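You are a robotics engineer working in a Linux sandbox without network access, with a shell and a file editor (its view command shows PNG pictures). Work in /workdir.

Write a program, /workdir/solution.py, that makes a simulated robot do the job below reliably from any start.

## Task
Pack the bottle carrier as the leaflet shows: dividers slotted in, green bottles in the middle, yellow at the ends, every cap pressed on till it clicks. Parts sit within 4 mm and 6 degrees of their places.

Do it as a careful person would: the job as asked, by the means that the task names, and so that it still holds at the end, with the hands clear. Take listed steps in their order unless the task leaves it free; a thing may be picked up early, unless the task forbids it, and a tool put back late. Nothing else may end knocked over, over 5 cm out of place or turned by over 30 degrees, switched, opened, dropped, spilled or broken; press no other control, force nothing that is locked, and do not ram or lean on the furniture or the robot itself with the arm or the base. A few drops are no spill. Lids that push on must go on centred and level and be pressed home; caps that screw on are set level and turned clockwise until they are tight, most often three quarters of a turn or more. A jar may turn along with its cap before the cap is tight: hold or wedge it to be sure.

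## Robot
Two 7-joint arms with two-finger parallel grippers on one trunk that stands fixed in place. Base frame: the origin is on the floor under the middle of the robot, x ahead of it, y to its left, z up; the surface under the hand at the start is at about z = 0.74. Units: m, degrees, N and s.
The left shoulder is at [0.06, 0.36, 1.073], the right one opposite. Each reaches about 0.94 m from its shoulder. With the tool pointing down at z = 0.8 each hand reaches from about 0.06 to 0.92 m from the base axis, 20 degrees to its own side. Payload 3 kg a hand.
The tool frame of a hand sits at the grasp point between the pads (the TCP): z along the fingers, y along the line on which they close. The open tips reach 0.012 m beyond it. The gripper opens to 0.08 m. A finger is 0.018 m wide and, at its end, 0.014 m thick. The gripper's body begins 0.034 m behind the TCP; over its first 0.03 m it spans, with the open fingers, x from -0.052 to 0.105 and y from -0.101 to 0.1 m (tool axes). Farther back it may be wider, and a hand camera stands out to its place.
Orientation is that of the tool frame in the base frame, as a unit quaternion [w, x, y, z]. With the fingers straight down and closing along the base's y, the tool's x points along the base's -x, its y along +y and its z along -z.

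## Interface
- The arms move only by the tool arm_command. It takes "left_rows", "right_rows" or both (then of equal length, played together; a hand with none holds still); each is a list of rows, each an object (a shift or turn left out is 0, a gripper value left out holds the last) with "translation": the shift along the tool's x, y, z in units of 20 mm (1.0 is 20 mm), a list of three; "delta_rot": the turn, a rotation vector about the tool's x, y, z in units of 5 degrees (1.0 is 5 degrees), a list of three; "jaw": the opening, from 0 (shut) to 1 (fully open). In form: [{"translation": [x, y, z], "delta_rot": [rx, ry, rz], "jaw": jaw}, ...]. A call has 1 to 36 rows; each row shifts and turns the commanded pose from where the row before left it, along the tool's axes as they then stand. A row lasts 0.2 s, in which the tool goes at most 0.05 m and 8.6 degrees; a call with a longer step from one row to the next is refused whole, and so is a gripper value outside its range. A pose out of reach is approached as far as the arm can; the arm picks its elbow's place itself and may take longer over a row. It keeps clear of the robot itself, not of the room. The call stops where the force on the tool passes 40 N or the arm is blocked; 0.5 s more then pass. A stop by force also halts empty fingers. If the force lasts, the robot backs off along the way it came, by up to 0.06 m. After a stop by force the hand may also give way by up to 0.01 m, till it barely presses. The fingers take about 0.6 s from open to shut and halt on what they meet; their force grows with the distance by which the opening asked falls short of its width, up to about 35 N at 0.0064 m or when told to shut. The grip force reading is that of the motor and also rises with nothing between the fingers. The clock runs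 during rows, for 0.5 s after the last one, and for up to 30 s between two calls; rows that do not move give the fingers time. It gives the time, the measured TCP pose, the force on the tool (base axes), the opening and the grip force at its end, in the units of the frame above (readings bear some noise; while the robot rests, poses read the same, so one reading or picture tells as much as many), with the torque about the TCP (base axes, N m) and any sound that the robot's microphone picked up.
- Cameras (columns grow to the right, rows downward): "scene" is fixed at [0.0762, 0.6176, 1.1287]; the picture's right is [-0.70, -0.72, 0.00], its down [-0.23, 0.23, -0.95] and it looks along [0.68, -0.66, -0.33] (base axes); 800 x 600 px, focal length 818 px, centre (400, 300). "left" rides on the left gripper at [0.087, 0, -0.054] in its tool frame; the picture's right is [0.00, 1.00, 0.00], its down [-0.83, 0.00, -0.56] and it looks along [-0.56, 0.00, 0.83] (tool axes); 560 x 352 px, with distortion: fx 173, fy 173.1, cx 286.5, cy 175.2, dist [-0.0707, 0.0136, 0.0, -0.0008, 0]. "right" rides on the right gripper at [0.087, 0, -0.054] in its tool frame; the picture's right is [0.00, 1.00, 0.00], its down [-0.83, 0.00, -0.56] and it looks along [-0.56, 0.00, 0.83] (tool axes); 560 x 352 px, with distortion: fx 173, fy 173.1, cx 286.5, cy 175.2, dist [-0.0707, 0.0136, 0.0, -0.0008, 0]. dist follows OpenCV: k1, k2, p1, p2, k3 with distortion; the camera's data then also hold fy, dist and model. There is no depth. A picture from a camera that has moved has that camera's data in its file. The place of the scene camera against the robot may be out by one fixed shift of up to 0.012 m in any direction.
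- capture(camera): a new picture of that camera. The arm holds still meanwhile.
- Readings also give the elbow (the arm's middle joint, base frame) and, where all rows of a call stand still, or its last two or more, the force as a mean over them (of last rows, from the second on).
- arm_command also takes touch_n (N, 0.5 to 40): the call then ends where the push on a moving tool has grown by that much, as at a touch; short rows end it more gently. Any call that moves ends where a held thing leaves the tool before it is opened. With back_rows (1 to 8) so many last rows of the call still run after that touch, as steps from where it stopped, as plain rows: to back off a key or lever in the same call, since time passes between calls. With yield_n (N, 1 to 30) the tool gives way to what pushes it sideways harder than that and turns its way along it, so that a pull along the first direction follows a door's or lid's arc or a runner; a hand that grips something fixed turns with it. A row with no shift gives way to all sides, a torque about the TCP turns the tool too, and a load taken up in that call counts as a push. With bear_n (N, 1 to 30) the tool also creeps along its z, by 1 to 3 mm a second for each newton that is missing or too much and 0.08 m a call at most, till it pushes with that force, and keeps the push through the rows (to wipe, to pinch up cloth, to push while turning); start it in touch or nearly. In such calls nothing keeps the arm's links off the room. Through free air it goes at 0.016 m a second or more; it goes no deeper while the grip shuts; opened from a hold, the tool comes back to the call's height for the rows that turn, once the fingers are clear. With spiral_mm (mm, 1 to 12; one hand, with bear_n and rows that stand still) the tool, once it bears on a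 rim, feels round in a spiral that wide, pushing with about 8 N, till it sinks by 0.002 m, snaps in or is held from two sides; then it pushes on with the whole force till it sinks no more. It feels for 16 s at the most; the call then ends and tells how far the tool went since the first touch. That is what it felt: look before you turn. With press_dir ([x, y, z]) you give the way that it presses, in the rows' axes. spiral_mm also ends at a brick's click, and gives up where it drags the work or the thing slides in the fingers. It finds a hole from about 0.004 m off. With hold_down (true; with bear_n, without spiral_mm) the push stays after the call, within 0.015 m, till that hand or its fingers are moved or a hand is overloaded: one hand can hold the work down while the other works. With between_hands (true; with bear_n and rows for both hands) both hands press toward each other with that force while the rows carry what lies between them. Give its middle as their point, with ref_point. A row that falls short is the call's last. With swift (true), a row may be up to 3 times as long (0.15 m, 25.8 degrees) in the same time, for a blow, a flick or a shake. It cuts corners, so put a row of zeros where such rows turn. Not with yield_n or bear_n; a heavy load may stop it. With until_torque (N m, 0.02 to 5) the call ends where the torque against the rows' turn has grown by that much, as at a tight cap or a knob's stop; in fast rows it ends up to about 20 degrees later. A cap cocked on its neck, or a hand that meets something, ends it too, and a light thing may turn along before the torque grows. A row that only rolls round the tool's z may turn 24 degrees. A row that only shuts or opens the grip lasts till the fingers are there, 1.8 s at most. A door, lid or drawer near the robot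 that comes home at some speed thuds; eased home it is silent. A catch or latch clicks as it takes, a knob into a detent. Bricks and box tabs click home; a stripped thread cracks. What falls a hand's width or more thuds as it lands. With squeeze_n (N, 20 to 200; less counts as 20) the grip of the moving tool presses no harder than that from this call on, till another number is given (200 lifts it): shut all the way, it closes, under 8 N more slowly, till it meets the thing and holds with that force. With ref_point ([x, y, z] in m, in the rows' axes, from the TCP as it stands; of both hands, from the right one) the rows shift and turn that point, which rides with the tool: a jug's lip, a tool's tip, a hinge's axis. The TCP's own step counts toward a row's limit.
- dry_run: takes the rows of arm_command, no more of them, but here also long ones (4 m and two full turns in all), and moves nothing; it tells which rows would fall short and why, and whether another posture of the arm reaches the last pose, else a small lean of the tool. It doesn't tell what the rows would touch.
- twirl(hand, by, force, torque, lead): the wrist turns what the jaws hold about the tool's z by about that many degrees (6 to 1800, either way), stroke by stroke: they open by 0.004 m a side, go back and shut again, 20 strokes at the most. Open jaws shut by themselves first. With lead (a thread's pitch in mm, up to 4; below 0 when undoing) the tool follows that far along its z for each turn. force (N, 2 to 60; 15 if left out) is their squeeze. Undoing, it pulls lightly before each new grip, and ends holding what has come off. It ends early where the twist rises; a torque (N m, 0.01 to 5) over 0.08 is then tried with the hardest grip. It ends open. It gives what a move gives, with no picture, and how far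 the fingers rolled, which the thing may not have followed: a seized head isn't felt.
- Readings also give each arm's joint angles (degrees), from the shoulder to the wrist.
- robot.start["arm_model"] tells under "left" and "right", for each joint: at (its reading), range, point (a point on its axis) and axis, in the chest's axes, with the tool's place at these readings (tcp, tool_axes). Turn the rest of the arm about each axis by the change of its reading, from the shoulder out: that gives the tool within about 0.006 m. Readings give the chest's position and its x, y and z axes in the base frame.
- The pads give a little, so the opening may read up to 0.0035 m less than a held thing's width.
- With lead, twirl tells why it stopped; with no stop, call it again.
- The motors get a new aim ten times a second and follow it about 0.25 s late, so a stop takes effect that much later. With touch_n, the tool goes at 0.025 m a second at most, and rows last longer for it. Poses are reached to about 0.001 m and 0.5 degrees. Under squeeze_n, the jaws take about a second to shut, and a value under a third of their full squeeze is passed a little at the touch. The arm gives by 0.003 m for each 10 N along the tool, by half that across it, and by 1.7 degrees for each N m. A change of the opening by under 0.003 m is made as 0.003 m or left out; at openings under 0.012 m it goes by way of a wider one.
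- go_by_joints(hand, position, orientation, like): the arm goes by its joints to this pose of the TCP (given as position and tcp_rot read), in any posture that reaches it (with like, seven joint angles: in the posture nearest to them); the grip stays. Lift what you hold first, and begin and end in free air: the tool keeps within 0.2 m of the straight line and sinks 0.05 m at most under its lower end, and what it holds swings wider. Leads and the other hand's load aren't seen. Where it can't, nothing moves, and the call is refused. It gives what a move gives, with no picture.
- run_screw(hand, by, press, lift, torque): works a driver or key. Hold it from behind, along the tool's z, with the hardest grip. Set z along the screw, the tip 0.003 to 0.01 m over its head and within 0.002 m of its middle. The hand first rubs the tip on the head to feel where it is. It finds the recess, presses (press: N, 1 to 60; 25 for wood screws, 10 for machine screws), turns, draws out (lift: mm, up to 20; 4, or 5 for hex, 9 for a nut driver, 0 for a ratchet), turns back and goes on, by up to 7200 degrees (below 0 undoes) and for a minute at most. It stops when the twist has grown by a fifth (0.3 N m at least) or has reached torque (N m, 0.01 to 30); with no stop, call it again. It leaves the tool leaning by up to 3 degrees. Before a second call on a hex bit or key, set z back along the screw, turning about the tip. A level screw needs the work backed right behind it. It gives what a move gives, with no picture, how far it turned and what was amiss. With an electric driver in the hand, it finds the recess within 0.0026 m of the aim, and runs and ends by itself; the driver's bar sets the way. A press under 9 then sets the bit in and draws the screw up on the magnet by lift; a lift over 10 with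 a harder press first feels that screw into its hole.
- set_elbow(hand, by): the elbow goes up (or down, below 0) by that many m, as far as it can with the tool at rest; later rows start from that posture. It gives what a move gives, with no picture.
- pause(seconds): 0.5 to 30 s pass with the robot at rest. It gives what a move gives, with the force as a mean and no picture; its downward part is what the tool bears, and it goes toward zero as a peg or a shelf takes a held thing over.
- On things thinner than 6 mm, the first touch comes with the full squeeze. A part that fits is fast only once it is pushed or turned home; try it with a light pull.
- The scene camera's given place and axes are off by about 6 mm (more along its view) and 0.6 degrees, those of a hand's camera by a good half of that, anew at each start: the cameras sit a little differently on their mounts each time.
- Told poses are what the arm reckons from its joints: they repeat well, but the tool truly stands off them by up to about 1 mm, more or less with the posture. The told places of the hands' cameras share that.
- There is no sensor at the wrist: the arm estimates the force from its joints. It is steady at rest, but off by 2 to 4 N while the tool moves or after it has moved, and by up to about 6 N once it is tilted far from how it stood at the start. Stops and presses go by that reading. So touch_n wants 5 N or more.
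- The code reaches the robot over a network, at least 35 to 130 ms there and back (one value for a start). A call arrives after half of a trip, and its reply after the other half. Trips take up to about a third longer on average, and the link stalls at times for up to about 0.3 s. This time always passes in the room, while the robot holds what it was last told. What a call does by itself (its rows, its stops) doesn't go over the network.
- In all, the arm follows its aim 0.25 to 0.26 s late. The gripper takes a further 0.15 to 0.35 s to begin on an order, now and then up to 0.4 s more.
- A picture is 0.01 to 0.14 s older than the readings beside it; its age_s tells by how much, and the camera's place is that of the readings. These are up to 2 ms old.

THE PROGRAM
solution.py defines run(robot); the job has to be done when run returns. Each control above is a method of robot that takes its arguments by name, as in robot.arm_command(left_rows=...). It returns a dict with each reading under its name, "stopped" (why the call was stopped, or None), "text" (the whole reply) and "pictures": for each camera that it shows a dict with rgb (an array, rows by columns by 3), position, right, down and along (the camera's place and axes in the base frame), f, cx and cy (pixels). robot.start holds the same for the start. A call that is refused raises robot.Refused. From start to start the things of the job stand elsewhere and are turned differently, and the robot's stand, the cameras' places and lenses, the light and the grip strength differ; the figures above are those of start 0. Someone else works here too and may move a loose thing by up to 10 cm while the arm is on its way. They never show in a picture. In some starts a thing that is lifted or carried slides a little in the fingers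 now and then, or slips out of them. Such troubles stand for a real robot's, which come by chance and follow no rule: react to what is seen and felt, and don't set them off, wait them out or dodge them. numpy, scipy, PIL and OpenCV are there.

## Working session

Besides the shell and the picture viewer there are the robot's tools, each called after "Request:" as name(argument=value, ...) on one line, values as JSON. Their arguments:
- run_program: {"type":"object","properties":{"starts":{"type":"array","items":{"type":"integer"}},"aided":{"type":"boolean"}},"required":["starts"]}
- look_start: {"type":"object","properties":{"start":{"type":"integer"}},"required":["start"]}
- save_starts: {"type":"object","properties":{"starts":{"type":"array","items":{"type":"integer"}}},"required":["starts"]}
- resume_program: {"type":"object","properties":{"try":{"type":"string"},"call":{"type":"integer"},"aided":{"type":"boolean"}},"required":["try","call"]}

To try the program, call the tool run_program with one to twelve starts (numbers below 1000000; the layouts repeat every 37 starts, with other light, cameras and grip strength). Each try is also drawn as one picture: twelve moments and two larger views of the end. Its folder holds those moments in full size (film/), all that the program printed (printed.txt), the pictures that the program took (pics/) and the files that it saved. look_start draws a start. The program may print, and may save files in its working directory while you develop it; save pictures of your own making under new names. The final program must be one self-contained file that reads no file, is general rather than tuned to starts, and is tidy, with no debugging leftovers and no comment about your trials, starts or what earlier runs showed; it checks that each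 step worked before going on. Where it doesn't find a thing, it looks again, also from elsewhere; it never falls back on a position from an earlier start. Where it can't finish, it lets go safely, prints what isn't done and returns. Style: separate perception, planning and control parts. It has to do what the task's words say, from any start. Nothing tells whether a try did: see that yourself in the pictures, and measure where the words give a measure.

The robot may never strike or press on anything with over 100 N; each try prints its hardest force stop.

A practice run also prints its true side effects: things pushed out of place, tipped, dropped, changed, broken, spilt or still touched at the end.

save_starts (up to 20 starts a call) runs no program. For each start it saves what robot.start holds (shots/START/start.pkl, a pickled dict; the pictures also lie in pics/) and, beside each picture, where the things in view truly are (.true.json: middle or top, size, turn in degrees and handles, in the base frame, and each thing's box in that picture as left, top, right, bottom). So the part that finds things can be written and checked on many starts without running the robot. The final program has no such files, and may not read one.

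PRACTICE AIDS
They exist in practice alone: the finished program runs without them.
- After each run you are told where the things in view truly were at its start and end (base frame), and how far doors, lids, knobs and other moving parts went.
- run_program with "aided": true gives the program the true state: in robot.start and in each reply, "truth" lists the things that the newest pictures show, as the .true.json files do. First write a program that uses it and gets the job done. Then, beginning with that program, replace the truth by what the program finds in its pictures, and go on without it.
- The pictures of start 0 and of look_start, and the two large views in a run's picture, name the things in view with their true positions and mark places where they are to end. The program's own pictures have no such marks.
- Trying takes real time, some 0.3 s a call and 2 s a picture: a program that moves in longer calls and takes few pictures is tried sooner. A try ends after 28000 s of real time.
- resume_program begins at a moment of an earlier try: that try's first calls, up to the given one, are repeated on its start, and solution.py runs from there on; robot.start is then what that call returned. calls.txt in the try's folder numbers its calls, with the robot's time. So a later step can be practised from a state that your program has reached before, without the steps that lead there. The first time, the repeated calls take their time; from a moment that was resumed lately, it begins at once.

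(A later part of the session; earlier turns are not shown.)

```bash
cd /workdir && cat src/21_outlines.py src/22_search.py
```

```text
# ---- Outlines of the things --------------------------------------------------------------

def straight_edge(view, channel, frame, start, end, outward, count, **options):
    points = frame.world(np.linspace(start, end, count))
    along = frame.axes @ unit(np.subtract(end, start))
    return view.curve(channel, points, along, frame.axes @ outward, **options)


def pad_outline(view):
    curves = []
    for side in (-1, 1):
        x, near, far, flank, back = (PAD_HALF_WIDTH, *(side * (view.opening / 2 + depth) for depth in
                                                       (0.0025, 0.0065, PAD_THICKNESS_SIDE, PAD_THICKNESS_BACK)))
        edges = [((x, near, PAD_FRONT), (x, far, PAD_FRONT), (0, 0, 1)),
                 ((-x, near, PAD_BACK), (-x, far, PAD_BACK), (-1, 0, 0)),
                 ((x, flank, PAD_FRONT - 0.002), (x, flank, PAD_BACK + 0.002), (0, side, 0)),
                 ((x - 0.003, back, PAD_BACK), (0.002 - x, back, PAD_BACK), (0, side, 0))]
        curves += [straight_edge(view, "dark", view.tool, *edge, 4, on_gripper=True) for edge in edges]
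    return curves


def carrier_outline(view, carrier, with_foot=True):
    """The outer edge of the rim where it borders on the background; on the sides that face the eye, the foot."""
    pose = carrier.pose
    eye = pose.local(view.eye.at)
    curves = []
    for axis, side in product((0, 1), (-1, 1)):
        outward, along = side * np.eye(3)[axis], np.eye(3)[1 - axis]
        sight = unit(np.array([CARRIER_HALF[axis] - side * eye[axis], eye[2] - CARRIER_HEIGHT]))
        rim = (outward * (CARRIER_HALF[axis] - 0.001 * (1 - sight[1]))
               + UP * (CARRIER_HEIGHT - 0.001 * (1 - abs(sight[0]))))
        foot = outward * (CARRIER_HALF[axis] - CARRIER_TAPER)
        reach = along * (CARRIER_HALF[1 - axis] - 0.009)
        edge = partial(straight_edge, view, "red", pose, outward=outward)
        curves += [edge(rim - reach, rim + reach, count=24 - 10 * axis, usable=sight[0] > -0.01),
                   edge(foot - reach, foot + reach, count=12 - 5 * axis, usable=with_foot and sight[0] < -0.15)]
    return curves


def facing_sides(view, thing):
    """For each upright side of a box, given as (axis, sign): whether it faces the eye."""
    eye = thing.pose.local(view.eye.at)
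    return {(axis, side): side * eye[axis] > BOXES[thing.kind][axis] for axis, side in product((0, 1), (-1, 1))}


def box_ends(view, thing, low=0.45):
    """The upright edges that bound a box against what lies behind it, from this share of its height up."""
    (*half, height), facing = BOXES[thing.kind], facing_sides(view, thing)
    return [straight_edge(view, "brown", thing.pose, *([x * half[0], y * half[1], z * height] for z in (0.94, low)),
                          unit(np.array([x, y, 0.0])), round(11 * (1 - low)), usable=facing[0, x] != facing[1, y])
            for x, y in product((-1, 1), repeat=2)]


def box_sides(view, thing, at_foot):
    """The long edges that bound a box against what lies behind it: at its far top, or at its near foot."""
    *half, height = BOXES[thing.kind]
    curves = []
    for (axis, side), faces in facing_sides(view, thing).items():
        outward, reach = side * np.eye(3)[axis], np.eye(3)[1 - axis] * (half[1 - axis] - 0.004)
        middle = outward * half[axis] + UP * height * (not at_foot)
        if half[1 - axis] > 0.01:
            curves.append(straight_edge(view, "brown", thing.pose, middle - reach, middle + reach,
                                        -UP if at_foot else outward, 14, usable=faces == at_foot))
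    return curves


def box_outline(view, thing):
    return box_ends(view, thing) + box_sides(view, thing, at_foot=False)


def held_divider_outline(view, divider):
    return box_ends(view, divider, 0.06) + box_sides(view, divider, at_foot=True)


def round_edge(view, channel, pose, heights, radii, angles, upright, sign=1, **options):
    """Points on a round thing, at angles counted from the side of the eye, on a flank or on a rim."""
    eye = pose.local(view.eye.at)
    heights, radii, angles = np.broadcast_arrays(heights, radii, np.radians(angles) + np.arctan2(eye[1], eye[0]))
    outward = np.stack([np.cos(angles), np.sin(angles), 0 * angles], axis=-1)
    points = outward * radii[:, None] + UP * heights[:, None]
    along = unit(np.gradient(points, axis=0)) if upright else np.cross(UP, outward)
    return view.curve(channel, pose.world(points), along @ pose.axes.T, sign * outward @ pose.axes.T, **options)


def flanks(view, channel, thing, low, high, count, usable=True, **options):
    """The two sides of a round thing between two heights."""
    heights = np.linspace(low, high, count)
    radii = np.interp(heights, *PROFILES[thing.kind])
    eye = thing.pose.local(view.eye.at)
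    cosine = (radii[0] + (radii[-1] - radii[0]) / (high - low) * (eye[2] - low)) / max(np.hypot(*eye[:2]), 1e-6)
    angle = np.degrees(np.arccos(np.clip(cosine, -1, 1)))
    return [round_edge(view, channel, thing.pose, heights, radii, side * angle, True,
                       usable=usable and abs(cosine) < 0.9, **options) for side in (-1, 1)]


def foil_outline(view, bottle, **options):
    return [round_edge(view, "white", bottle.pose, BOTTLE_HEIGHT, FOIL_RADIUS, np.linspace(-120, 120, 17), False,
                       **options)]


def bottle_outline(view, bottle, **options):
    return [*foil_outline(view, bottle, **options),
            *flanks(view, bottle.kind, bottle, LABEL_BAND[1] + 0.008, SHOULDER - 0.003, 5, **options),
            *flanks(view, bottle.kind, bottle, SHOULDER + 0.003, COLLAR - 0.004, 4, **options)]


def held_bottle_outline(view, bottle):
    arc = np.linspace(-50, 50, 9)
    return [*bottle_outline(view, bottle, on_gripper=True),
            round_edge(view, bottle.kind, bottle.pose, 0.001, BOTTLE_RADIUS, arc, False),
            round_edge(view, "tinted", bottle.pose, LABEL_BAND[1], BOTTLE_RADIUS + 0.0004, arc, False)]


def cap_outline(view, cap):
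    return [round_edge(view, "white", cap.pose, CAP_HEIGHT, CAP_RADIUS - 0.0004, np.arange(0, 360, 20), False)]


def held_cap_outline(view, cap):
    rim = partial(round_edge, view, None, cap.pose, upright=False, on_gripper=True)
    return [rim(0.0, CAP_RADIUS, np.linspace(-55, 55, 13)),
            rim(CAP_HEIGHT, CAP_RADIUS - 0.0001, np.linspace(-60, 60, 11)),
            rim(CAP_HEIGHT - 0.0005, CAP_RADIUS - 0.0005, np.linspace(105, 255, 13)),
            *flanks(view, "white", cap, 0.008, CAP_HEIGHT - 0.003, 5, on_gripper=True)]


OUTLINES = {"carrier": carrier_outline, "cap": cap_outline, **dict.fromkeys(BOTTLES, bottle_outline),
            **dict.fromkeys(("rack", *DIVIDERS), box_outline)}
HELD_OUTLINES = {"cap": held_cap_outline, **dict.fromkeys(BOTTLES, held_bottle_outline),
                 **dict.fromkeys(DIVIDERS, held_divider_outline)}


def refine(things, views, spread, reaches=(6, 3, 2), others=(), outline=None):
    """Fit things that move as one. The spread tells how far the first may be off: x, y, z in mm and three turns."""
    free, lead = np.nonzero(spread)[0], things[0].pose
    riders = [lead.inverse() * thing.pose for thing in things]

    def placed(values):
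        pose = lead.nudged(np.bincount(free, values, 6))
        return [thing.moved_to(pose * rider) for thing, rider in zip(things, riders)]

    def model(values):
        return [curve for thing in placed(values) for view in views
                for curve in (outline or OUTLINES[thing.kind])(view, thing)]

    fit = fit_outline(model, np.asarray(spread)[free], reaches, others)
    return placed(fit.values)[0].pose, fit


def calibrate_hand_camera(camera, views, carrier):
    """Find how the camera truly sits on its hand, from the pads and the carrier's rim in two views."""
    def placed(values):
        camera.mount = MOUNT.nudged(values[:6])
        return carrier.moved_to(carrier.pose.nudged([*values[6:9], 0, 0, values[9]]))

    def model(values):
        moved = placed(values)
        return [curve for view in views for curve in carrier_outline(view, moved, with_foot=False) + pad_outline(view)]

    fit = fit_outline(model, (*MOUNT_SPREAD, 30, 30, 1, 10), (14, 10, 6, 3, 2))
    return placed(fit.values).pose.at_height(TABLE), fit


# ---- Searching the table top -------------------------------------------------------------

GRID_STEP = 0.003
GRID = np.stack(np.meshgrid(np.arange(0.24, 0.95, GRID_STEP), np.arange(-0.58, 0.58, GRID_STEP), 0.0,
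                            indexing="ij"), axis=-1)[:, :, 0].astype(np.float32)


def colour_map(views, colour, height):
    """For each spot at this height over the table: how surely it lies inside a thing of this colour."""
    shown = seen = 0.0
    for view in views:
        own, plain, sight = view.from_above(height, view.masks[colour], view.masks["plain"], view.open_area)
        shown, seen = shown + sight * own, seen + sight * np.maximum(own, plain)
    return (shown / (seen + 0.3)) ** 2


def stencil(inside, yaw=0.0, reach=0.14):
    """Filter kernel that averages over the spots, given in a turned frame, for which inside(x, y) holds."""
    steps = np.arange(-round(reach / GRID_STEP), round(reach / GRID_STEP) + 1) * GRID_STEP
    spots = np.stack(np.meshgrid(steps, steps, indexing="ij"), axis=-1) @ turn(z=yaw)[:2, :2]
    kernel = inside(spots[..., 0], spots[..., 1]).astype(np.float32)
    return kernel / kernel.sum()


def band(half, inner, outer, x0=0.0):
    """The strip round a rectangle, from inner to outer beyond its edge."""
    def inside(x, y):
        beyond = np.maximum(np.abs(x - x0) - half[0], np.abs(y) - half[1])
        return (beyond > inner) & (beyond <= outer)
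    return inside


def ring(inner, outer):
    return stencil(lambda x, y: (np.hypot(x, y) >= inner) & (np.hypot(x, y) < outer), reach=0.033)


def sweep(image, kernel):
    return cv2.filter2D(image, -1, kernel, borderType=cv2.BORDER_CONSTANT)


def best_pose(score_at, yaws):
    scores = np.array([score_at(yaw) for yaw in yaws])
    which, row, column = np.unravel_index(scores.argmax(), scores.shape)
    return Pose.flat(*GRID[row, column, :2], yaws[which]), float(scores.max())


def peaks(scores, least, apart):
    """Spots of the highest scores, best first."""
    scores, found = scores.copy(), []
    while scores.max() > least:
        spot = GRID[np.unravel_index(scores.argmax(), scores.shape)]
        found.append((Pose.flat(*spot[:2]), float(scores.max())))
        scores[np.linalg.norm(GRID - spot, axis=-1) < apart] = 0
    return found


def search_carrier(views):
    red = colour_map(views, "red", CARRIER_HEIGHT - 0.002) + colour_map(views, "red", 0.01)
    return best_pose(lambda yaw: sweep(red / 2, stencil(band(CARRIER_HALF, -0.012, 0.0), yaw)
                                       - stencil(band(CARRIER_HALF, 0.0, 0.012), yaw)), range(-90, 90, 4))


def search_rack(views, dividers, carrier):
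    """Gives the pose of the rack; dividers tells what should stand in each of its slots."""
    body, top = (colour_map(views, "brown", height) * (carrier.gap(GRID + TABLE * UP) > 0)
                 for height in (RACK_HEIGHT - 0.004, DIVIDER_HEIGHT - 0.004))
    boards = [(BOXES[divider.kind], x) for divider, x in zip(dividers, RACK_SLOTS) if divider]

    def score_at(yaw):
        score = sweep(body, stencil(band(RACK_HALF, -0.012, 0.0), yaw) - stencil(band(RACK_HALF, 0.0, 0.012), yaw))
        for box, x in boards:
            score += sweep(top, stencil(band(box, -1, 0.001, x), yaw) - stencil(band(box, 0.008, 0.016, x), yaw)) / 2
        return score
    return best_pose(score_at, range(-60, 61, 4))


def search_bottles(views, colour, floor=0.0):
    base, body, neck = (colour_map(views, colour, floor + height) for height in (0.012, 0.08, 0.128))
    disc, around = ring(0.0, BOTTLE_RADIUS - 0.004), ring(BOTTLE_RADIUS + 0.003, BOTTLE_RADIUS + 0.009)
    parts = (sweep(base, disc - 0.5 * around), sweep(body, disc - 0.5 * around),
             sweep(neck, ring(0.0, 0.009) - 0.5 * ring(0.014, 0.022)))
    return peaks(np.cbrt(np.prod(np.maximum(parts, 0), axis=0)), 0.1, 2 * BOTTLE_RADIUS - 0.006)


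def search_caps(views, height=CAP_HEIGHT):
    """Spots where a plain disc at this height is brighter than what lies round it."""
    headings = [unit(np.array([np.cos(angle), np.sin(angle)])) for angle in np.arange(10) * np.pi / 5]
    inner, outer = ([stencil(lambda x, y: np.hypot(x - radius * dx, y - radius * dy) < 0.0035, reach=0.024)
                     for dx, dy in headings] for radius in (0.009, 0.019))
    total = seen = 0.0
    for view in views:
        light, plain, sight = view.from_above(height, view.channel("white"), view.masks["plain"], view.open_area)
        drops = np.sort([1 - sweep(light, out) / (sweep(light, within) + 0.05) for within, out in zip(inner, outer)], 0)
        weight = sweep(plain * sight, ring(0.0, CAP_RADIUS)) ** 4
        total, seen = total + weight * ramp(drops[1:4].mean(axis=0), 0.08, 0.25), seen + weight
    return peaks(total / (seen + 0.5), 0.1, 2 * CAP_RADIUS - 0.004)
```

```bash
cd /workdir && cat src/24_scene.py
```

```text
# ---- What is known of the scene ----------------------------------------------------------

ON_TABLE = (10, 10, 0, 0, 0, 0)        # spreads for refine: sliding, and sliding with turning
ON_TABLE_TURNED = (10, 10, 0, 0, 0, 5)


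@dataclass(eq=False)
class Seat:
    kind: str
    place: Pose        # in the carrier's frame
    filled: bool = False


def leaflet_seats():
    """The places of all parts, in the order of the leaflet."""
    cells = [(x * CELL_PITCH, y * CELL_PITCH) for y in (0.5, -0.5, 1.5, -1.5) for x in (0.5, -0.5)]
    return [Seat("long", Pose.flat(0, 0, 0, CARRIER_FLOOR)),
            *(Seat("short", Pose.flat(0, y * CELL_PITCH, 90, CARRIER_FLOOR)) for y in (0, 1, -1)),
            *(Seat("green" if abs(y) < CELL_PITCH else "yellow", Pose.flat(x, y, 0, CARRIER_FLOOR)) for x, y in cells),
            *(Seat("cap", Pose.flat(x, y, 0, CARRIER_FLOOR + BOTTLE_HEIGHT - CAP_OVERLAP)) for x, y in cells)]


class Scene:
    def __init__(self):
        self.carrier = Thing("carrier", Pose.flat(0, 0))
        self.rack = Thing("rack", Pose.flat(0, 0))
        self.slots = [Thing(kind, self.rack.pose * Pose.flat(x, 0, 0, RACK_FLOOR))
                      for kind, x in zip(("short", "short", "short", "long"), RACK_SLOTS)]
        self.loose = []
        self.seats = leaflet_seats()

    @property
    def racked(self):
        return [divider for divider in self.slots if divider]

    def seated(self, seat):
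        return Thing(seat.kind, self.carrier.pose * seat.place)

    @property
    def packed(self):
        return [self.seated(seat) for seat in self.seats if seat.filled]

    def open_seats(self, *kinds):
        return [seat for seat in self.seats if not seat.filled and seat.kind in kinds]

    def things(self, *without):
        everything = [self.carrier, self.rack, *self.racked, *self.loose, *self.packed]
        return [thing for thing in everything if thing not in without]

    def move_rack(self, pose):
        change = pose * self.rack.pose.inverse()
        for thing in (self.rack, *self.racked):
            thing.pose = change * thing.pose

    def remove(self, thing):
        self.slots = [None if divider is thing else divider for divider in self.slots]
        self.loose = [other for other in self.loose if other is not thing]


def best_views(views, thing, others, count=4):
    """The nearest views that have the thing's top in sight."""
    top = thing.pose.world([UP * thing.height])

    def drawback(view):
        covered = view.read(view.open_area, view.project(top))[0] < 0.5 or view.hidden(top, others)[0]
        return np.linalg.norm(view.eye.at - top) + covered
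    return sorted(views, key=drawback)[:count]


def carrier_in(scene, views, in_front=(), spread=(5, 5, 0, 0, 0, 2)):
    """The carrier's pose as these views show it, or None if it is not about where it is thought to be."""
    others = [*(thing for thing in (*scene.loose, *scene.packed) if thing.kind not in DIVIDERS), *in_front]
    pose, fit = refine([scene.carrier], views, spread, (7, 4, 2.5), others)
    return pose if fit.support > 0.6 and fit.count >= 12 and (fit.weakest > 0.3 or len(views) > 1) else None


def track_carrier(scene, views, in_front=(), **options):
    pose = carrier_in(scene, views, in_front, **options)
    scene.carrier.pose = pose or scene.carrier.pose
    return pose is not None


def find_carrier(scene, views, in_front=()):
    """Keep the carrier's pose if the views bear it out, or else search for it."""
    for searching in (False, True):
        if searching:
            scene.carrier.pose = search_carrier(views)[0]
        if track_carrier(scene, best_views(views, scene.carrier, []), in_front, spread=ON_TABLE_TURNED):
            return True
    return False


def find_rack(scene, views):
    pose, score = search_rack(views, scene.slots, scene.carrier)
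    if score < 0.2:
        return False
    scene.move_rack(pose)
    if scene.racked:
        lead = scene.racked[0]
        pose, _ = refine(scene.racked, best_views(views, lead, []), ON_TABLE_TURNED, (5, 3, 2),
                         [scene.carrier, *scene.loose, *scene.packed])
        scene.move_rack(pose * lead.pose.inverse() * scene.rack.pose)
    return True


def confirmed(candidates, views, others, least_support):
    """Those of the candidates whose outline is really in the pictures, the clearest first."""
    ranked = []
    for thing in candidates:
        thing.pose, fit = refine([thing], best_views(views, thing, others), ON_TABLE, (10, 6, 4, 3), others)
        if fit.support >= least_support and fit.count >= 14:
            ranked.append((fit.support, thing))
    found = []
    for _, thing in sorted(ranked, key=lambda pair: -pair[0]):
        if all(other.gap(thing.middle) > 0.008 for other in (*found, *others)):
            found.append(thing)
    return found


def read_scene(scene, views):
    """Find everything anew; gives the kinds of the things that should be about but were not found."""
    scene.loose = []
    missing = [] if find_carrier(scene, views) else ["carrier"]
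    wanted = {kind: len(scene.open_seats(kind)) for kind in (*BOTTLES, "cap")}
    for kind, count in wanted.items():
        others = [scene.carrier, *scene.packed, *scene.loose]
        spots = search_caps(views) if kind == "cap" else search_bottles(views, kind)
        candidates = [Thing(kind, pose) for pose, _ in spots if all(other.gap(pose.at + 0.01 * UP) > 0 for other in others)]
        found = confirmed(candidates[:count + 8], views, others, 0.45)[:count] if count else []
        scene.loose += found
        missing += [kind] * (count - len(found))
    return missing + ([] if find_rack(scene, views) else ["rack"])


def locate(scene, thing, views):
    """Correct the pose of a thing from close views; False if it is not about where it was.

    Of a divider, whose top hardly shows against the rack, the first view has to bear out the ends.
    """
    others = scene.things(thing, scene.rack, *scene.racked)
    pose, fit = refine([thing], views, ON_TABLE_TURNED if thing.kind in DIVIDERS else ON_TABLE, (9, 5, 3), others)
    if thing.kind in DIVIDERS:
        _, fit = refine([thing.moved_to(pose)], views[:1], (0.5, 0.5, 0, 0, 0, 0), (3,), others, box_ends)
    if fit.support < 0.55 or fit.count < 5:
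        return False
    thing.pose = pose
    return True


def locate_neck(view, bottle, in_front):
    """Where the mouth of a packed bottle is, or None if its foil is not seen."""
    pose, fit = refine([bottle], [view], (3, 3, 0, 0, 0, 0), (6, 3, 2), in_front, foil_outline)
    return pose.world(UP * BOTTLE_HEIGHT) if fit.count >= 9 else None


def measure_held(view, thing, tool, others=()):
    """The pose of a held thing, or None if it is not seen.

    The jaws leave it free only to slide along the pads and to turn about the line on which they close.
    """
    grip = thing.pose.local(tool.at)
    if thing.kind in DIVIDERS:
        spread, along, about = (0.5, 8, 8, 10, 0, 0), np.array([0, 1, 0]), np.array([1, 0, 0])
    else:
        spread, along, about = (5, 0.5, 5, 0, 10, 0), np.array([1, 0, 0]), np.array([0, 1, 0])

    def attempt(slide, sink, angle):
        axes = turn(*(angle * about))
        start = thing.pose * Pose(grip - axes @ grip + 1e-3 * (slide * along - sink * UP), axes)
        return refine([thing.moved_to(start)], [view], spread, (7, 4, 3), others, HELD_OUTLINES[thing.kind])

    pose, fit = attempt(0, 0, 0)
    if fit.support < 0.65:
        starts = product((0, -8, 8), (0, 8), (0, -10, 10, -20, 20))
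        pose, fit = max((attempt(*start) for start in starts), key=lambda result: result[1].count)
    return pose if fit.support > 0.45 else None


def measure_from_aside(scene, view, held, tool):
    """The pose of a held divider from the other hand's view, set against the carrier so that arm errors cancel."""
    carrier = carrier_in(scene, [view], [held])
    if carrier is None:
        return None
    error = carrier * scene.carrier.pose.inverse()
    pose = measure_held(view, held.moved_to(error * held.pose), error * tool, scene.loose)
    return pose and error.inverse() * pose
```

```bash
cd /workdir && cat src/30_planning.py
```

```text
# ======================================================================================
# Planning
# ======================================================================================

SHOULDER_AT = np.array([0.06, 0.36, 1.073])
ARM_LENGTH, WRIST_OFFSET, TOOL_LENGTH = 0.713, 0.088, 0.207
CLEAR_HEIGHT = 0.905           # above everything that stands on the table
MARGIN = 0.005
GRIP_HEIGHT = {"cap": 0.016, "carrier": 0.055, **dict.fromkeys(DIVIDERS, 0.050), **dict.fromkeys(BOTTLES, 0.137)}
GRIP_WIDTH = {"cap": 2 * CAP_RADIUS, "carrier": CARRIER_WALL, **dict.fromkeys(DIVIDERS, DIVIDER_THICKNESS),
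              **dict.fromkeys(BOTTLES, 2 * NECK_RADIUS)}
PICK_OPENING = {kind: width + (0.011 if kind in DIVIDERS else 0.018) for kind, width in GRIP_WIDTH.items()}
RELEASE_OPENING = {kind: max(width + 0.008, 0.014) for kind, width in GRIP_WIDTH.items()}
COST_OF_MOVING = {"cap": 1.0, **dict.fromkeys(BOTTLES, 2.0)}
HOME_RADIUS = 0.038

# One way to put a hand somewhere; blockers are the loose things that have to be moved first.
Option = namedtuple("Option", "cost side tool blockers")
NO_OPTION = Option(np.inf, 0, None, frozenset())


def cheapest(options):
    return min(options, key=lambda option: option.cost, default=NO_OPTION)


def wrist_centre(side, at):
    """The yaw of a downward tool at which the last joint is in the middle of its range."""
    return np.degrees(np.arctan2(at[1] - side * SHOULDER_AT[1], at[0] - SHOULDER_AT[0])) - 45 * side


def strain(side, *tools):
    """How awkward the worst of these poses is for an arm (side 1 is left); infinite if it is out of reach."""
    worst = 0.0
    for tool in tools:
        forward = tool.axes[:, 2]
        back = SHOULDER_AT * [1, side, 1] - (tool.at - TOOL_LENGTH * forward)
        along = back @ forward
        spare = ARM_LENGTH - np.hypot(along, np.linalg.norm(back - along * forward) - WRIST_OFFSET)
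        twist = abs(wrap(tool.yaw - wrist_centre(side, tool.at)))
        across = -side * tool.at[1]
        if not 0.006 < spare < 0.5 or twist > 150 or across > 0.25:
            return np.inf
        worst = max(worst, 0.4 * ramp(spare, 0.04, 0.0) + 0.2 * (twist / 150) ** 4 + 0.2 * ramp(across, -0.1, 0.25))
    return worst


def within_reach(side, tool):
    """The pose, drawn toward the arm's shoulder as far as is needed to reach it with ease."""
    inward = unit((SHOULDER_AT * [1, side, 1] - tool.at) * [1, 1, 0])
    poses = [tool.shifted(*(length * inward)) for length in np.arange(0.0, 0.3, 0.01)]
    return next((pose for pose in poses if strain(side, pose) < 0.5), poses[-1])


def side_viewpoint(side, divider):
    """Where the free hand sees a held divider nearly face-on, keeping clear of the hand that holds it."""
    own_way, normal = unit(np.array([-1.0, side, 0.0])), divider.pose.axes[:, 0] * [1, 1, 0]
    way = unit(normal * np.sign(normal @ own_way) + 0.6 * own_way)
    return Pose.hand(divider.middle + 0.18 * way + 0.085 * UP, np.degrees(np.arctan2(-way[1], -way[0])), -30)


def box_points(x, y, z, spacing=0.012):
    """A lattice through a box, given as the ranges along its axes."""
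    ticks = [np.linspace(low, high, int(np.ceil((high - low) / spacing)) + 1) for low, high in (x, y, z)]
    return np.stack(np.meshgrid(*ticks), axis=-1).reshape(-1, 3)


@lru_cache
def hand_points(opening):
    """Points on the fingers and on the underside and edges of the gripper's body, in the tool's frame."""
    fingers = [(x, side * (opening / 2 + depth), z) for side in (-1, 1) for x in (-0.009, 0.0, 0.009)
               for z, thickness in ((0.012, 0.014), (0.002, 0.015), (-0.01, 0.018), (-0.022, 0.026))
               for depth in (0.0, thickness / 2, thickness)]
    body = [box_points(x, y, (z, z)) for z in (-0.034, -0.07)
            for x, y in (((-0.052, 0.036), (-0.101, 0.101)), ((0.048, 0.105), (-0.036, 0.036)))]
    return np.concatenate([fingers, *body])


def thing_points(thing):
    """Points on the upright faces of a box, or round the foot of a round thing."""
    if thing.kind not in BOXES:
        return thing.pose.world([turn(z=angle)[:, 0] * PROFILES[thing.kind][1][0] for angle in range(0, 360, 30)])
    x, y, height = BOXES[thing.kind]
    points = box_points((-x, x), (-y, y), (0.01, 0.01))
    return thing.pose.world(points[np.isclose(np.abs(points[:, :2]), (x, y)).any(axis=1)])


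def swept(points, shift):
    steps = np.linspace(0, 1, int(np.linalg.norm(shift) / 0.012) + 2)
    return (points + steps[:, None, None] * shift).reshape(-1, 3)


def gaps(points, things):
    """The least distance from the points to each thing that is near them."""
    low, high = points.min(axis=0), points.max(axis=0)
    found = {}
    for thing in things:
        middle, reach = thing.middle, thing.radius + 0.02
        if (middle > low - reach).all() and (middle < high + reach).all():
            near = points[(np.abs(points - middle) < reach).all(axis=1)]
            if len(near):
                found[thing] = thing.gap(near).min()
    return found


def hindrance(points, things, movable):
    """The things in the way of the points, and a cost: small for a tight fit, infinite if they cannot be moved."""
    near = gaps(points, things)
    blockers = frozenset(thing for thing, gap in near.items() if gap < MARGIN)
    if not blockers <= set(movable):
        return frozenset(), np.inf
    return blockers, 0.4 * ramp(min((gap for gap in near.values() if gap >= MARGIN), default=1.0), 0.016, MARGIN)


def clearing_cost(blockers):
    return sum(COST_OF_MOVING[thing.kind] for thing in blockers)


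def carry_height(tool, load=None):
    """Height of the TCP at which the fingers and what they hold pass over everything."""
    lowest = (tool * load.pose).at[2] if load else np.inf
    return CLEAR_HEIGHT + max(tool.at[2] - lowest, 0.02)


def grips(kind, sliding=False):
    """The tool poses that hold a thing of this kind, in its own frame, each with a cost."""
    height = GRIP_HEIGHT[kind]
    if kind == "carrier":
        x, y = CARRIER_HALF - CARRIER_WALL / 2
        spots = [(sx * x, sy * CELL_PITCH / 2, 90) for sx, sy in product((-1, 1), repeat=2)]
        spots += [(sx * CELL_PITCH / 2, sy * y, 0) for sx, sy in product((-1, 1), repeat=2)]
        return [(0.2 * (yaw == 0), Pose.hand((x, y, height), yaw + flip)) for x, y, yaw in spots for flip in (0, 180)]
    if kind in DIVIDERS:
        offsets = (0.0, 0.02, 0.035) if kind == "long" or sliding else (0.018, 0.032)
        return [(6 * abs(y) + abs(lean) / 20, Pose.hand((0, y, height), yaw, lean))
                for lean in (0, 12, -12, 24) for y in np.union1d(offsets, np.negative(offsets)) for yaw in (90, -90)]
    return [(abs(lean) / 30, Pose.hand((0, 0, height), yaw, lean))
            for lean in (0, -8, 10, 20, 30) for yaw in range(0, 360, 15)]


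def pick_options(thing, obstacles, movable, shift=None):
    """The ways to grip a thing and then lift it or, with a shift, slide it over the table."""
    hand = hand_points(PICK_OPENING[thing.kind])
    for cost, grip in grips(thing.kind, shift is not None):
        tool = thing.pose * grip
        if shift is None:
            later = tool.at_height(carry_height(tool, Thing(thing.kind, grip.inverse())))
        else:
            later = tool.shifted(*shift)
        strains = {side: strain(side, tool, later) for side in (1, -1)}
        if min(strains.values()) < np.inf:
            points = tool.world(hand)
            blockers, tight = hindrance(points if shift is None else swept(points, shift), obstacles, movable)
            cost += tight + clearing_cost(blockers)
            yield from (Option(cost + extra, side, tool, blockers) for side, extra in strains.items()
                        if cost + extra < np.inf)


def put_option(side, load, place, obstacles, movable=()):
    """The best tool pose that brings a held thing to a place, turned in any way that looks the same."""
    hand = hand_points(RELEASE_OPENING[load.kind])
    options = []
    for yaw in range(0, 360, 180 if load.kind in DIVIDERS else 15):
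        tool = place * Pose.flat(0, 0, yaw, 0) * load.pose.inverse()
        cost = strain(side, tool, tool.at_height(carry_height(tool, load)))
        if cost < np.inf:
            blockers, tight = hindrance(tool.world(hand), obstacles, movable)
            options.append(Option(cost + tight + clearing_cost(blockers), side, tool, blockers))
    return cheapest(options)


def as_gripped(tool, thing):
    """How a standing thing lies in the tool's frame once the jaws have centred it and turned it to the pads."""
    pose = tool.inverse() * Pose(thing.pose.at, turn(z=tool.yaw + 90 * (thing.kind in DIVIDERS)))
    return thing.moved_to(Pose(pose.at * [1, 0, 1], pose.axes))


def tool_for(place, load, like):
    """The tool pose that brings a held thing to a place, turned as much like another as its shape allows."""
    spin = (like * load.pose).yaw - place.yaw
    return place * Pose.flat(0, 0, 180 * round(spin / 180) if load.kind in DIVIDERS else spin, 0) * load.pose.inverse()


def seat_obstacles(scene, seat):
    """What the hand must miss at a seat; the fingers may enter the carrier and pass the part's own bottle."""
    place = scene.seated(seat).pose
    packed = [thing for thing in scene.packed if thing.kind not in DIVIDERS and distance(thing.pose, place) > 0.01]
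    return [*scene.loose, *packed]


def plan_transfer(scene, things, seats):
    """Choose a thing, a grip and a seat that the same arm can serve; gives (pick, thing, seat) or None."""
    picks = [(pick, thing) for thing in things
             for pick in pick_options(thing, scene.things(thing, scene.rack), scene.loose)]
    best, best_cost = None, np.inf
    for pick, thing in sorted(picks, key=lambda pair: pair[0].cost)[:60]:
        if pick.cost >= best_cost or best and pick.cost > best[0].cost + 0.15 and best_cost < pick.cost + 0.9:
            break
        load = as_gripped(pick.tool, thing)
        for seat in sorted(seats, key=lambda seat: -pick.side * scene.seated(seat).pose.at[1]):
            put = put_option(pick.side, load, scene.seated(seat).pose, seat_obstacles(scene, seat), scene.loose)
            if put.cost < np.inf:
                if pick.cost + put.cost < best_cost:
                    best = pick._replace(blockers=(pick.blockers | put.blockers) - {thing}), thing, seat
                    best_cost = pick.cost + put.cost
                break
    return best


def plan_clearing(scene, things):
    """Which of these things, or of those in their way, to move first; gives (pick, thing) or None."""
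    for _ in range(4):
        picks = [(cheapest(pick_options(thing, scene.things(thing, scene.rack), scene.loose)), thing) for thing in things]
        pick, thing = min(picks, key=lambda pair: pair[0].cost)
        if not pick.blockers:
            return (pick, thing) if pick.tool else None
        things = pick.blockers
    return None


def plan_parking(scene, side, load, near, reserved):
    """A free spot on the table for a held thing, well away from the reserved things; gives the put option."""
    spots = box_points((0.33, 0.66), (-0.40, 0.40), (TABLE + 0.01,) * 2, 0.02)
    room = np.min([*(thing.gap(spots) - 0.11 for thing in (scene.carrier, scene.rack, *reserved)),
                   *(thing.gap(spots) - 0.06 for thing in scene.loose)], axis=0)
    costs = np.linalg.norm(spots[:, :2] - near, axis=1) + 20 * np.maximum(-room, 0)
    for spot in spots[np.argsort(costs)[:150]]:
        option = put_option(side, load, Pose.flat(*spot[:2]), scene.things())
        if option.cost < 0.6:
            return option
    return NO_OPTION


# ---- Sliding the rack and the carrier ------------------------------------------------------

# The handle is what the hand grips: the carrier itself, or a divider in the rack.
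Slide = namedtuple("Slide", "cost shift handle pick blockers")
NO_SLIDE = Slide(np.inf, None, None, None, frozenset())


def slide_option(bodies, handles, shift, obstacles, movable):
    if not shift.any():
        return Slide(0.0, shift, None, None, frozenset())
    blockers, tight = hindrance(swept(np.concatenate([thing_points(body) for body in bodies]), shift),
                                obstacles, movable)
    if tight == np.inf:
        return NO_SLIDE
    options = [Slide(0.2 + tight + pick.cost + clearing_cost(blockers - pick.blockers), shift, handle, pick,
                     blockers | pick.blockers)
               for handle in handles for pick in pick_options(handle, obstacles, movable, shift)]
    return min(options, key=lambda slide: slide.cost, default=NO_SLIDE)


def choose_slide(shifts, outlook, slide_by):
    """The best slide. outlook(shift) gives the cost and the blockers of the work that follows it."""
    best = NO_SLIDE
    for (cost, blockers), shift in sorted(((outlook(shift), shift) for shift in shifts),
                                          key=lambda pair: pair[0][0] + clearing_cost(pair[0][1])):
        if cost + clearing_cost(blockers) >= best.cost:
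            break
        slide = slide_by(shift)
        total = cost + slide.cost + clearing_cost(blockers - slide.blockers)
        if total < best.cost:
            best = slide._replace(cost=total, blockers=slide.blockers | blockers)
    return best


def shift_grid(x, y, spacing):
    """Shifts on a grid through zero that covers both ranges."""
    ticks = [spacing * np.arange(np.floor(low / spacing), np.ceil(high / spacing) + 1) for low, high in (x, y)]
    return [np.array([dx, dy, 0.0]) for dx, dy in product(*ticks)]


def rack_shifts(rack, low, high):
    """The rack follows a divider only across that divider's face, as its slots are open at the ends."""
    return [shift[0] * rack.pose.axes[:, 0] for shift in shift_grid((low, high), (0, 0), 0.01)]


def summed(options):
    """Cost and blockers of several options together; a blocker has to be moved only once."""
    cost = sum(option.cost - clearing_cost(option.blockers) for option in options) / max(len(options), 1)
    return cost, frozenset().union(*(option.blockers for option in options))


def plan_rack_pull(scene):
    """Where to slide the rack so that each of its dividers can be taken; the carrier will make way."""
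    def outlook(shift):
        cost, blockers = summed([cheapest(pick_options(divider.moved_to(divider.pose.shifted(*shift)),
                                                       scene.loose, scene.loose)) for divider in scene.racked])
        return 2 * cost + 6 * np.linalg.norm(shift), blockers

    shorts = [divider for divider in scene.racked if divider.kind == "short"]
    return choose_slide(rack_shifts(scene.rack, -0.2, 0.0), outlook,
                        lambda shift: slide_option([scene.rack, *scene.racked], shorts, shift, scene.loose, scene.loose))


def plan_rack_return(scene, home):
    def outlook(shift):
        away = distance(scene.rack.pose.shifted(*shift), home)
        cost, blockers = summed([cheapest(pick_options(divider.moved_to(divider.pose.shifted(*shift)),
                                                       scene.loose, scene.loose)) for divider in scene.racked])
        return cost + 3 * away + (20 + 100 * away) * (away > HOME_RADIUS), blockers

    return choose_slide(rack_shifts(scene.rack, 0.0, 0.2), outlook, lambda shift: slide_option(
        [scene.rack, *scene.racked], scene.racked, shift, [scene.carrier, *scene.loose], scene.loose))


def slide_carrier_by(scene, shift):
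    return slide_option([scene.carrier], [scene.carrier], shift, [scene.rack, *scene.racked, *scene.loose], scene.loose)


def plan_work_spot(scene, rack_shift):
    """Where to slide the carrier so that the rack has room and the dividers can be put in."""
    rack_path = swept(np.concatenate([thing_points(thing) for thing in (scene.rack, *scene.racked)]), rack_shift)

    def outlook(shift):
        carrier = scene.carrier.moved_to(scene.carrier.pose.shifted(*shift))
        if carrier.gap(rack_path).min() < (0.012 if rack_shift.any() else 0.0):
            return np.inf, frozenset()
        side = 1 if carrier.pose.at[1] > 0 else -1
        loads = {kind: Thing(kind, min(grips(kind), key=lambda grip: grip[0])[1].inverse()) for kind in DIVIDERS}
        cost, blockers = summed([put_option(side, loads[seat.kind], carrier.pose * seat.place, scene.loose, scene.loose)
                                 for seat in scene.open_seats(*DIVIDERS)])
        return cost + 3 * np.linalg.norm(shift), blockers

    return choose_slide(shift_grid((-0.22, 0.0), (-0.08, 0.08), 0.02), outlook, partial(slide_carrier_by, scene))


def hemmed_in(scene, carrier_pose):
    """The caps that could no longer be picked up once the carrier stands packed at this pose."""
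    carrier = Thing("carrier", carrier_pose)
    full = [carrier, *(Thing(seat.kind, carrier_pose * seat.place) for seat in scene.seats if seat.kind in BOTTLES)]
    caps = [thing for thing in scene.loose if thing.kind == "cap"]
    return frozenset(cap for cap in caps if carrier.gap(cap.middle) < 0.075 and (
        carrier.gap(cap.middle) < 0.05 or not any(pick.cost < 1 for pick in pick_options(cap, full, ()))))


def plan_packing_spot(scene, home):
    """Where to slide the carrier for the bottles and caps: near its home, in reach, and clear of the caps."""
    @lru_cache
    def stuck(cap):
        return not any(pick_options(cap, scene.things(cap, scene.rack), scene.loose))

    def outlook(shift):
        pose = scene.carrier.pose.shifted(*shift)
        away = distance(pose, home)
        cells = [Pose.hand(pose.world([0.026, y, 0]), 0).at_height(1.04) for y in (-0.078, -0.026, 0.026, 0.078)]
        reach = [strain(side, cell) for side, half in ((-1, cells[:2]), (1, cells[2:])) for cell in half]
        caps = hemmed_in(scene, pose)
        cost = min(max(reach), 3.0) + (4 + 10 * away) * (away > HOME_RADIUS)
        return np.inf if any(map(stuck, caps)) else cost, caps

    back = (home.at - scene.carrier.pose.at) * [1, 1, 0]
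    shifts = [np.zeros(3), *(back + extra for extra in shift_grid((-0.072, 0.018), (-0.036, 0.036), 0.018))]
    return choose_slide(shifts, outlook, partial(slide_carrier_by, scene))
```

```bash
cd /workdir && cat src/40_control.py
```

```text
# ======================================================================================
# Control
# ======================================================================================

TRAVEL_STEP, SLOW_STEP, LAST_STEP, TURN_STEP = 0.04, 0.015, 0.004, 8.0       # per row
ROWS_PER_CALL = 36
GENTLE, FIRM = 7.0, 30.0                                                     # pushes in N


class Arm:
    """Moves one arm, and keeps track of the pose that its rows have commanded and of what it holds."""

    def __init__(self, robot, name):
        self.robot, self.name = robot, name
        self.side = 1 if name == "left" else -1
        self.reply = robot.start
        self.aim = self.pose
        self.load = None       # the held thing, with its pose in the tool's frame
        self.camera = Camera(robot.start["pictures"][name])

    def reading(self, what):
        return self.reply[f"{self.name}_{what}"]

    @property
    def pose(self):
        axes = Rotation.from_quat(np.roll(self.reading("tcp_rot"), -1)).as_matrix()
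        return Pose(np.array(self.reading("position")), axes)

    @property
    def opening(self):
        return self.reading("gripper_width")

    @property
    def held(self):
        """The load, with its pose in the base frame."""
        return self.load.moved_to(self.pose * self.load.pose)

    @property
    def heard_click(self):
        return any(sound in str(self.reply.get("heard")) for sound in ("snap", "click"))

    def view_of(self, picture):
        return View(self.camera, picture, self.reading("position"), self.opening)

    def look(self):
        return self.view_of(self.robot.capture(camera=self.name)["pictures"][self.name])

    def _path(self, start, end, step):
        """Poses from start to end; the turn about the vertical goes the way that the wrist allows."""
        first, last = (wrap(pose.yaw, wrist_centre(self.side, pose.at)) for pose in (start, end))
        rest = turn(z=-first) @ start.axes
        lean = turn_between(rest, turn(z=-last) @ end.axes)
        length = np.linalg.norm(end.at - start.at)
        angle = abs(last - first) + np.linalg.norm(lean)
        count = max(1, int(np.ceil(max(length / step, angle / TURN_STEP) - 1e-6)))
        shares = np.linspace(0, 1, count + 1)[1:]
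        if length / count > 2 * LAST_STEP:
            shares = np.insert(shares, -1, 1 - LAST_STEP / length)
        return [Pose(start.at + s * (end.at - start.at), turn(z=first + s * (last - first)) @ rest @ turn(*(s * lean)))
                for s in shares]

    def _send(self, rows, **options):
        """Play rows and keep the reckoned aim near the readings; False if the arm did not get to it."""
        self.reply = self.robot.arm_command(**{f"{self.name}_rows": rows}, **options)
        pose = self.pose
        miss, twist = pose.at - self.aim.at, turn_between(self.aim.axes, pose.axes)
        arrived = not self.reply["stopped"] and "out of reach" not in self.reply["text"] and np.linalg.norm(miss) < 0.015
        if not arrived or "bear_n" in options:
            self.aim = pose
        elif np.linalg.norm(self.reading("ft_force")) < GENTLE:
            self.aim = Pose(self.aim.at + 0.4 * miss, self.aim.axes @ turn(*(0.4 * twist)))
        if self.load and self.opening < GRIP_WIDTH[self.load.kind] / 3:
            kind, self.load = self.load.kind, None
            raise Setback(f"the {NAMES[kind]} slipped out of the {self.name} hand")
        return arrived

    def try_move(self, *goals, step=TRAVEL_STEP, opening=None, **options):
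        """Go through the goals in straight lines; False if stopped on the way."""
        poses = []
        for goal in goals:
            poses += self._path(poses[-1] if poses else self.aim, goal, step)
        for first in range(0, len(poses), ROWS_PER_CALL):
            rows = []
            for pose in poses[first:first + ROWS_PER_CALL]:
                rows.append({"translation": (self.aim.local(pose.at) / 0.02).tolist(),
                             "delta_rot": (turn_between(self.aim.axes, pose.axes) / 5).tolist()})
                self.aim = pose
            if opening is not None:
                rows[0]["jaw"] = opening / FULL_OPENING
            if not self._send(rows, **options):
                return False
        return True

    def move(self, *goals, **options):
        if not self.try_move(*goals, **options):
            raise Setback(f"the {self.name} arm was stopped: {self.reply['stopped'] or 'out of reach'}")

    def rise(self):
        """Go straight up till the hand and its load pass over everything; the first bit slowly."""
        height = carry_height(self.aim, self.load)
        if self.aim.at[2] < height - 0.003:
            self.move(self.aim.at_height(height), step=SLOW_STEP)

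    def travel(self, goal, opening=None):
        """Go up, across, and down to the goal, feeling for a touch on the way down."""
        self.rise()
        above = goal.at_height(max(goal.at[2], carry_height(goal, self.load)))
        self.move(above, opening=opening)
        if goal.at[2] < above.at[2] - 0.001:
            self.lower(goal)

    def lower(self, goal):
        self.move(goal, step=SLOW_STEP, touch_n=GENTLE + 1)

    def settle(self, goal, tolerance=0.0003):
        """Come down on the goal in short steps, again and again until the reading agrees sideways."""
        bias = np.zeros(3)
        for _ in range(4):
            self.move(goal.shifted(*(bias + 0.005 * UP)), goal.shifted(*bias), step=0.005)
            miss = (goal.at - self.pose.at) * [1, 1, 0]
            if np.linalg.norm(miss) < tolerance:
                break
            bias = 0.4 * miss

    def push(self, goal, force, beyond=0.008):
        """Go down to and past the goal until the push has grown to this force; gives the height left above it."""
        self.try_move(goal.shifted(z=-beyond), step=LAST_STEP if force < FIRM else LAST_STEP / 2, touch_n=force)
        return self.pose.at[2] - goal.at[2]

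    def set_opening(self, opening):
        self._send([{"jaw": opening / FULL_OPENING}])

    def grip(self, kind):
        """Shut the fingers; if they do not meet a thing of this kind, open them again."""
        self.set_opening(0.0)
        if not -0.002 < self.opening - GRIP_WIDTH[kind] < 0.007:
            self.set_opening(PICK_OPENING[kind])
            raise Setback(f"the {self.name} hand did not get hold of the {NAMES[kind]}")

    def release(self, kind):
        self.load = None
        self.set_opening(RELEASE_OPENING[kind])
        self.rise()
```

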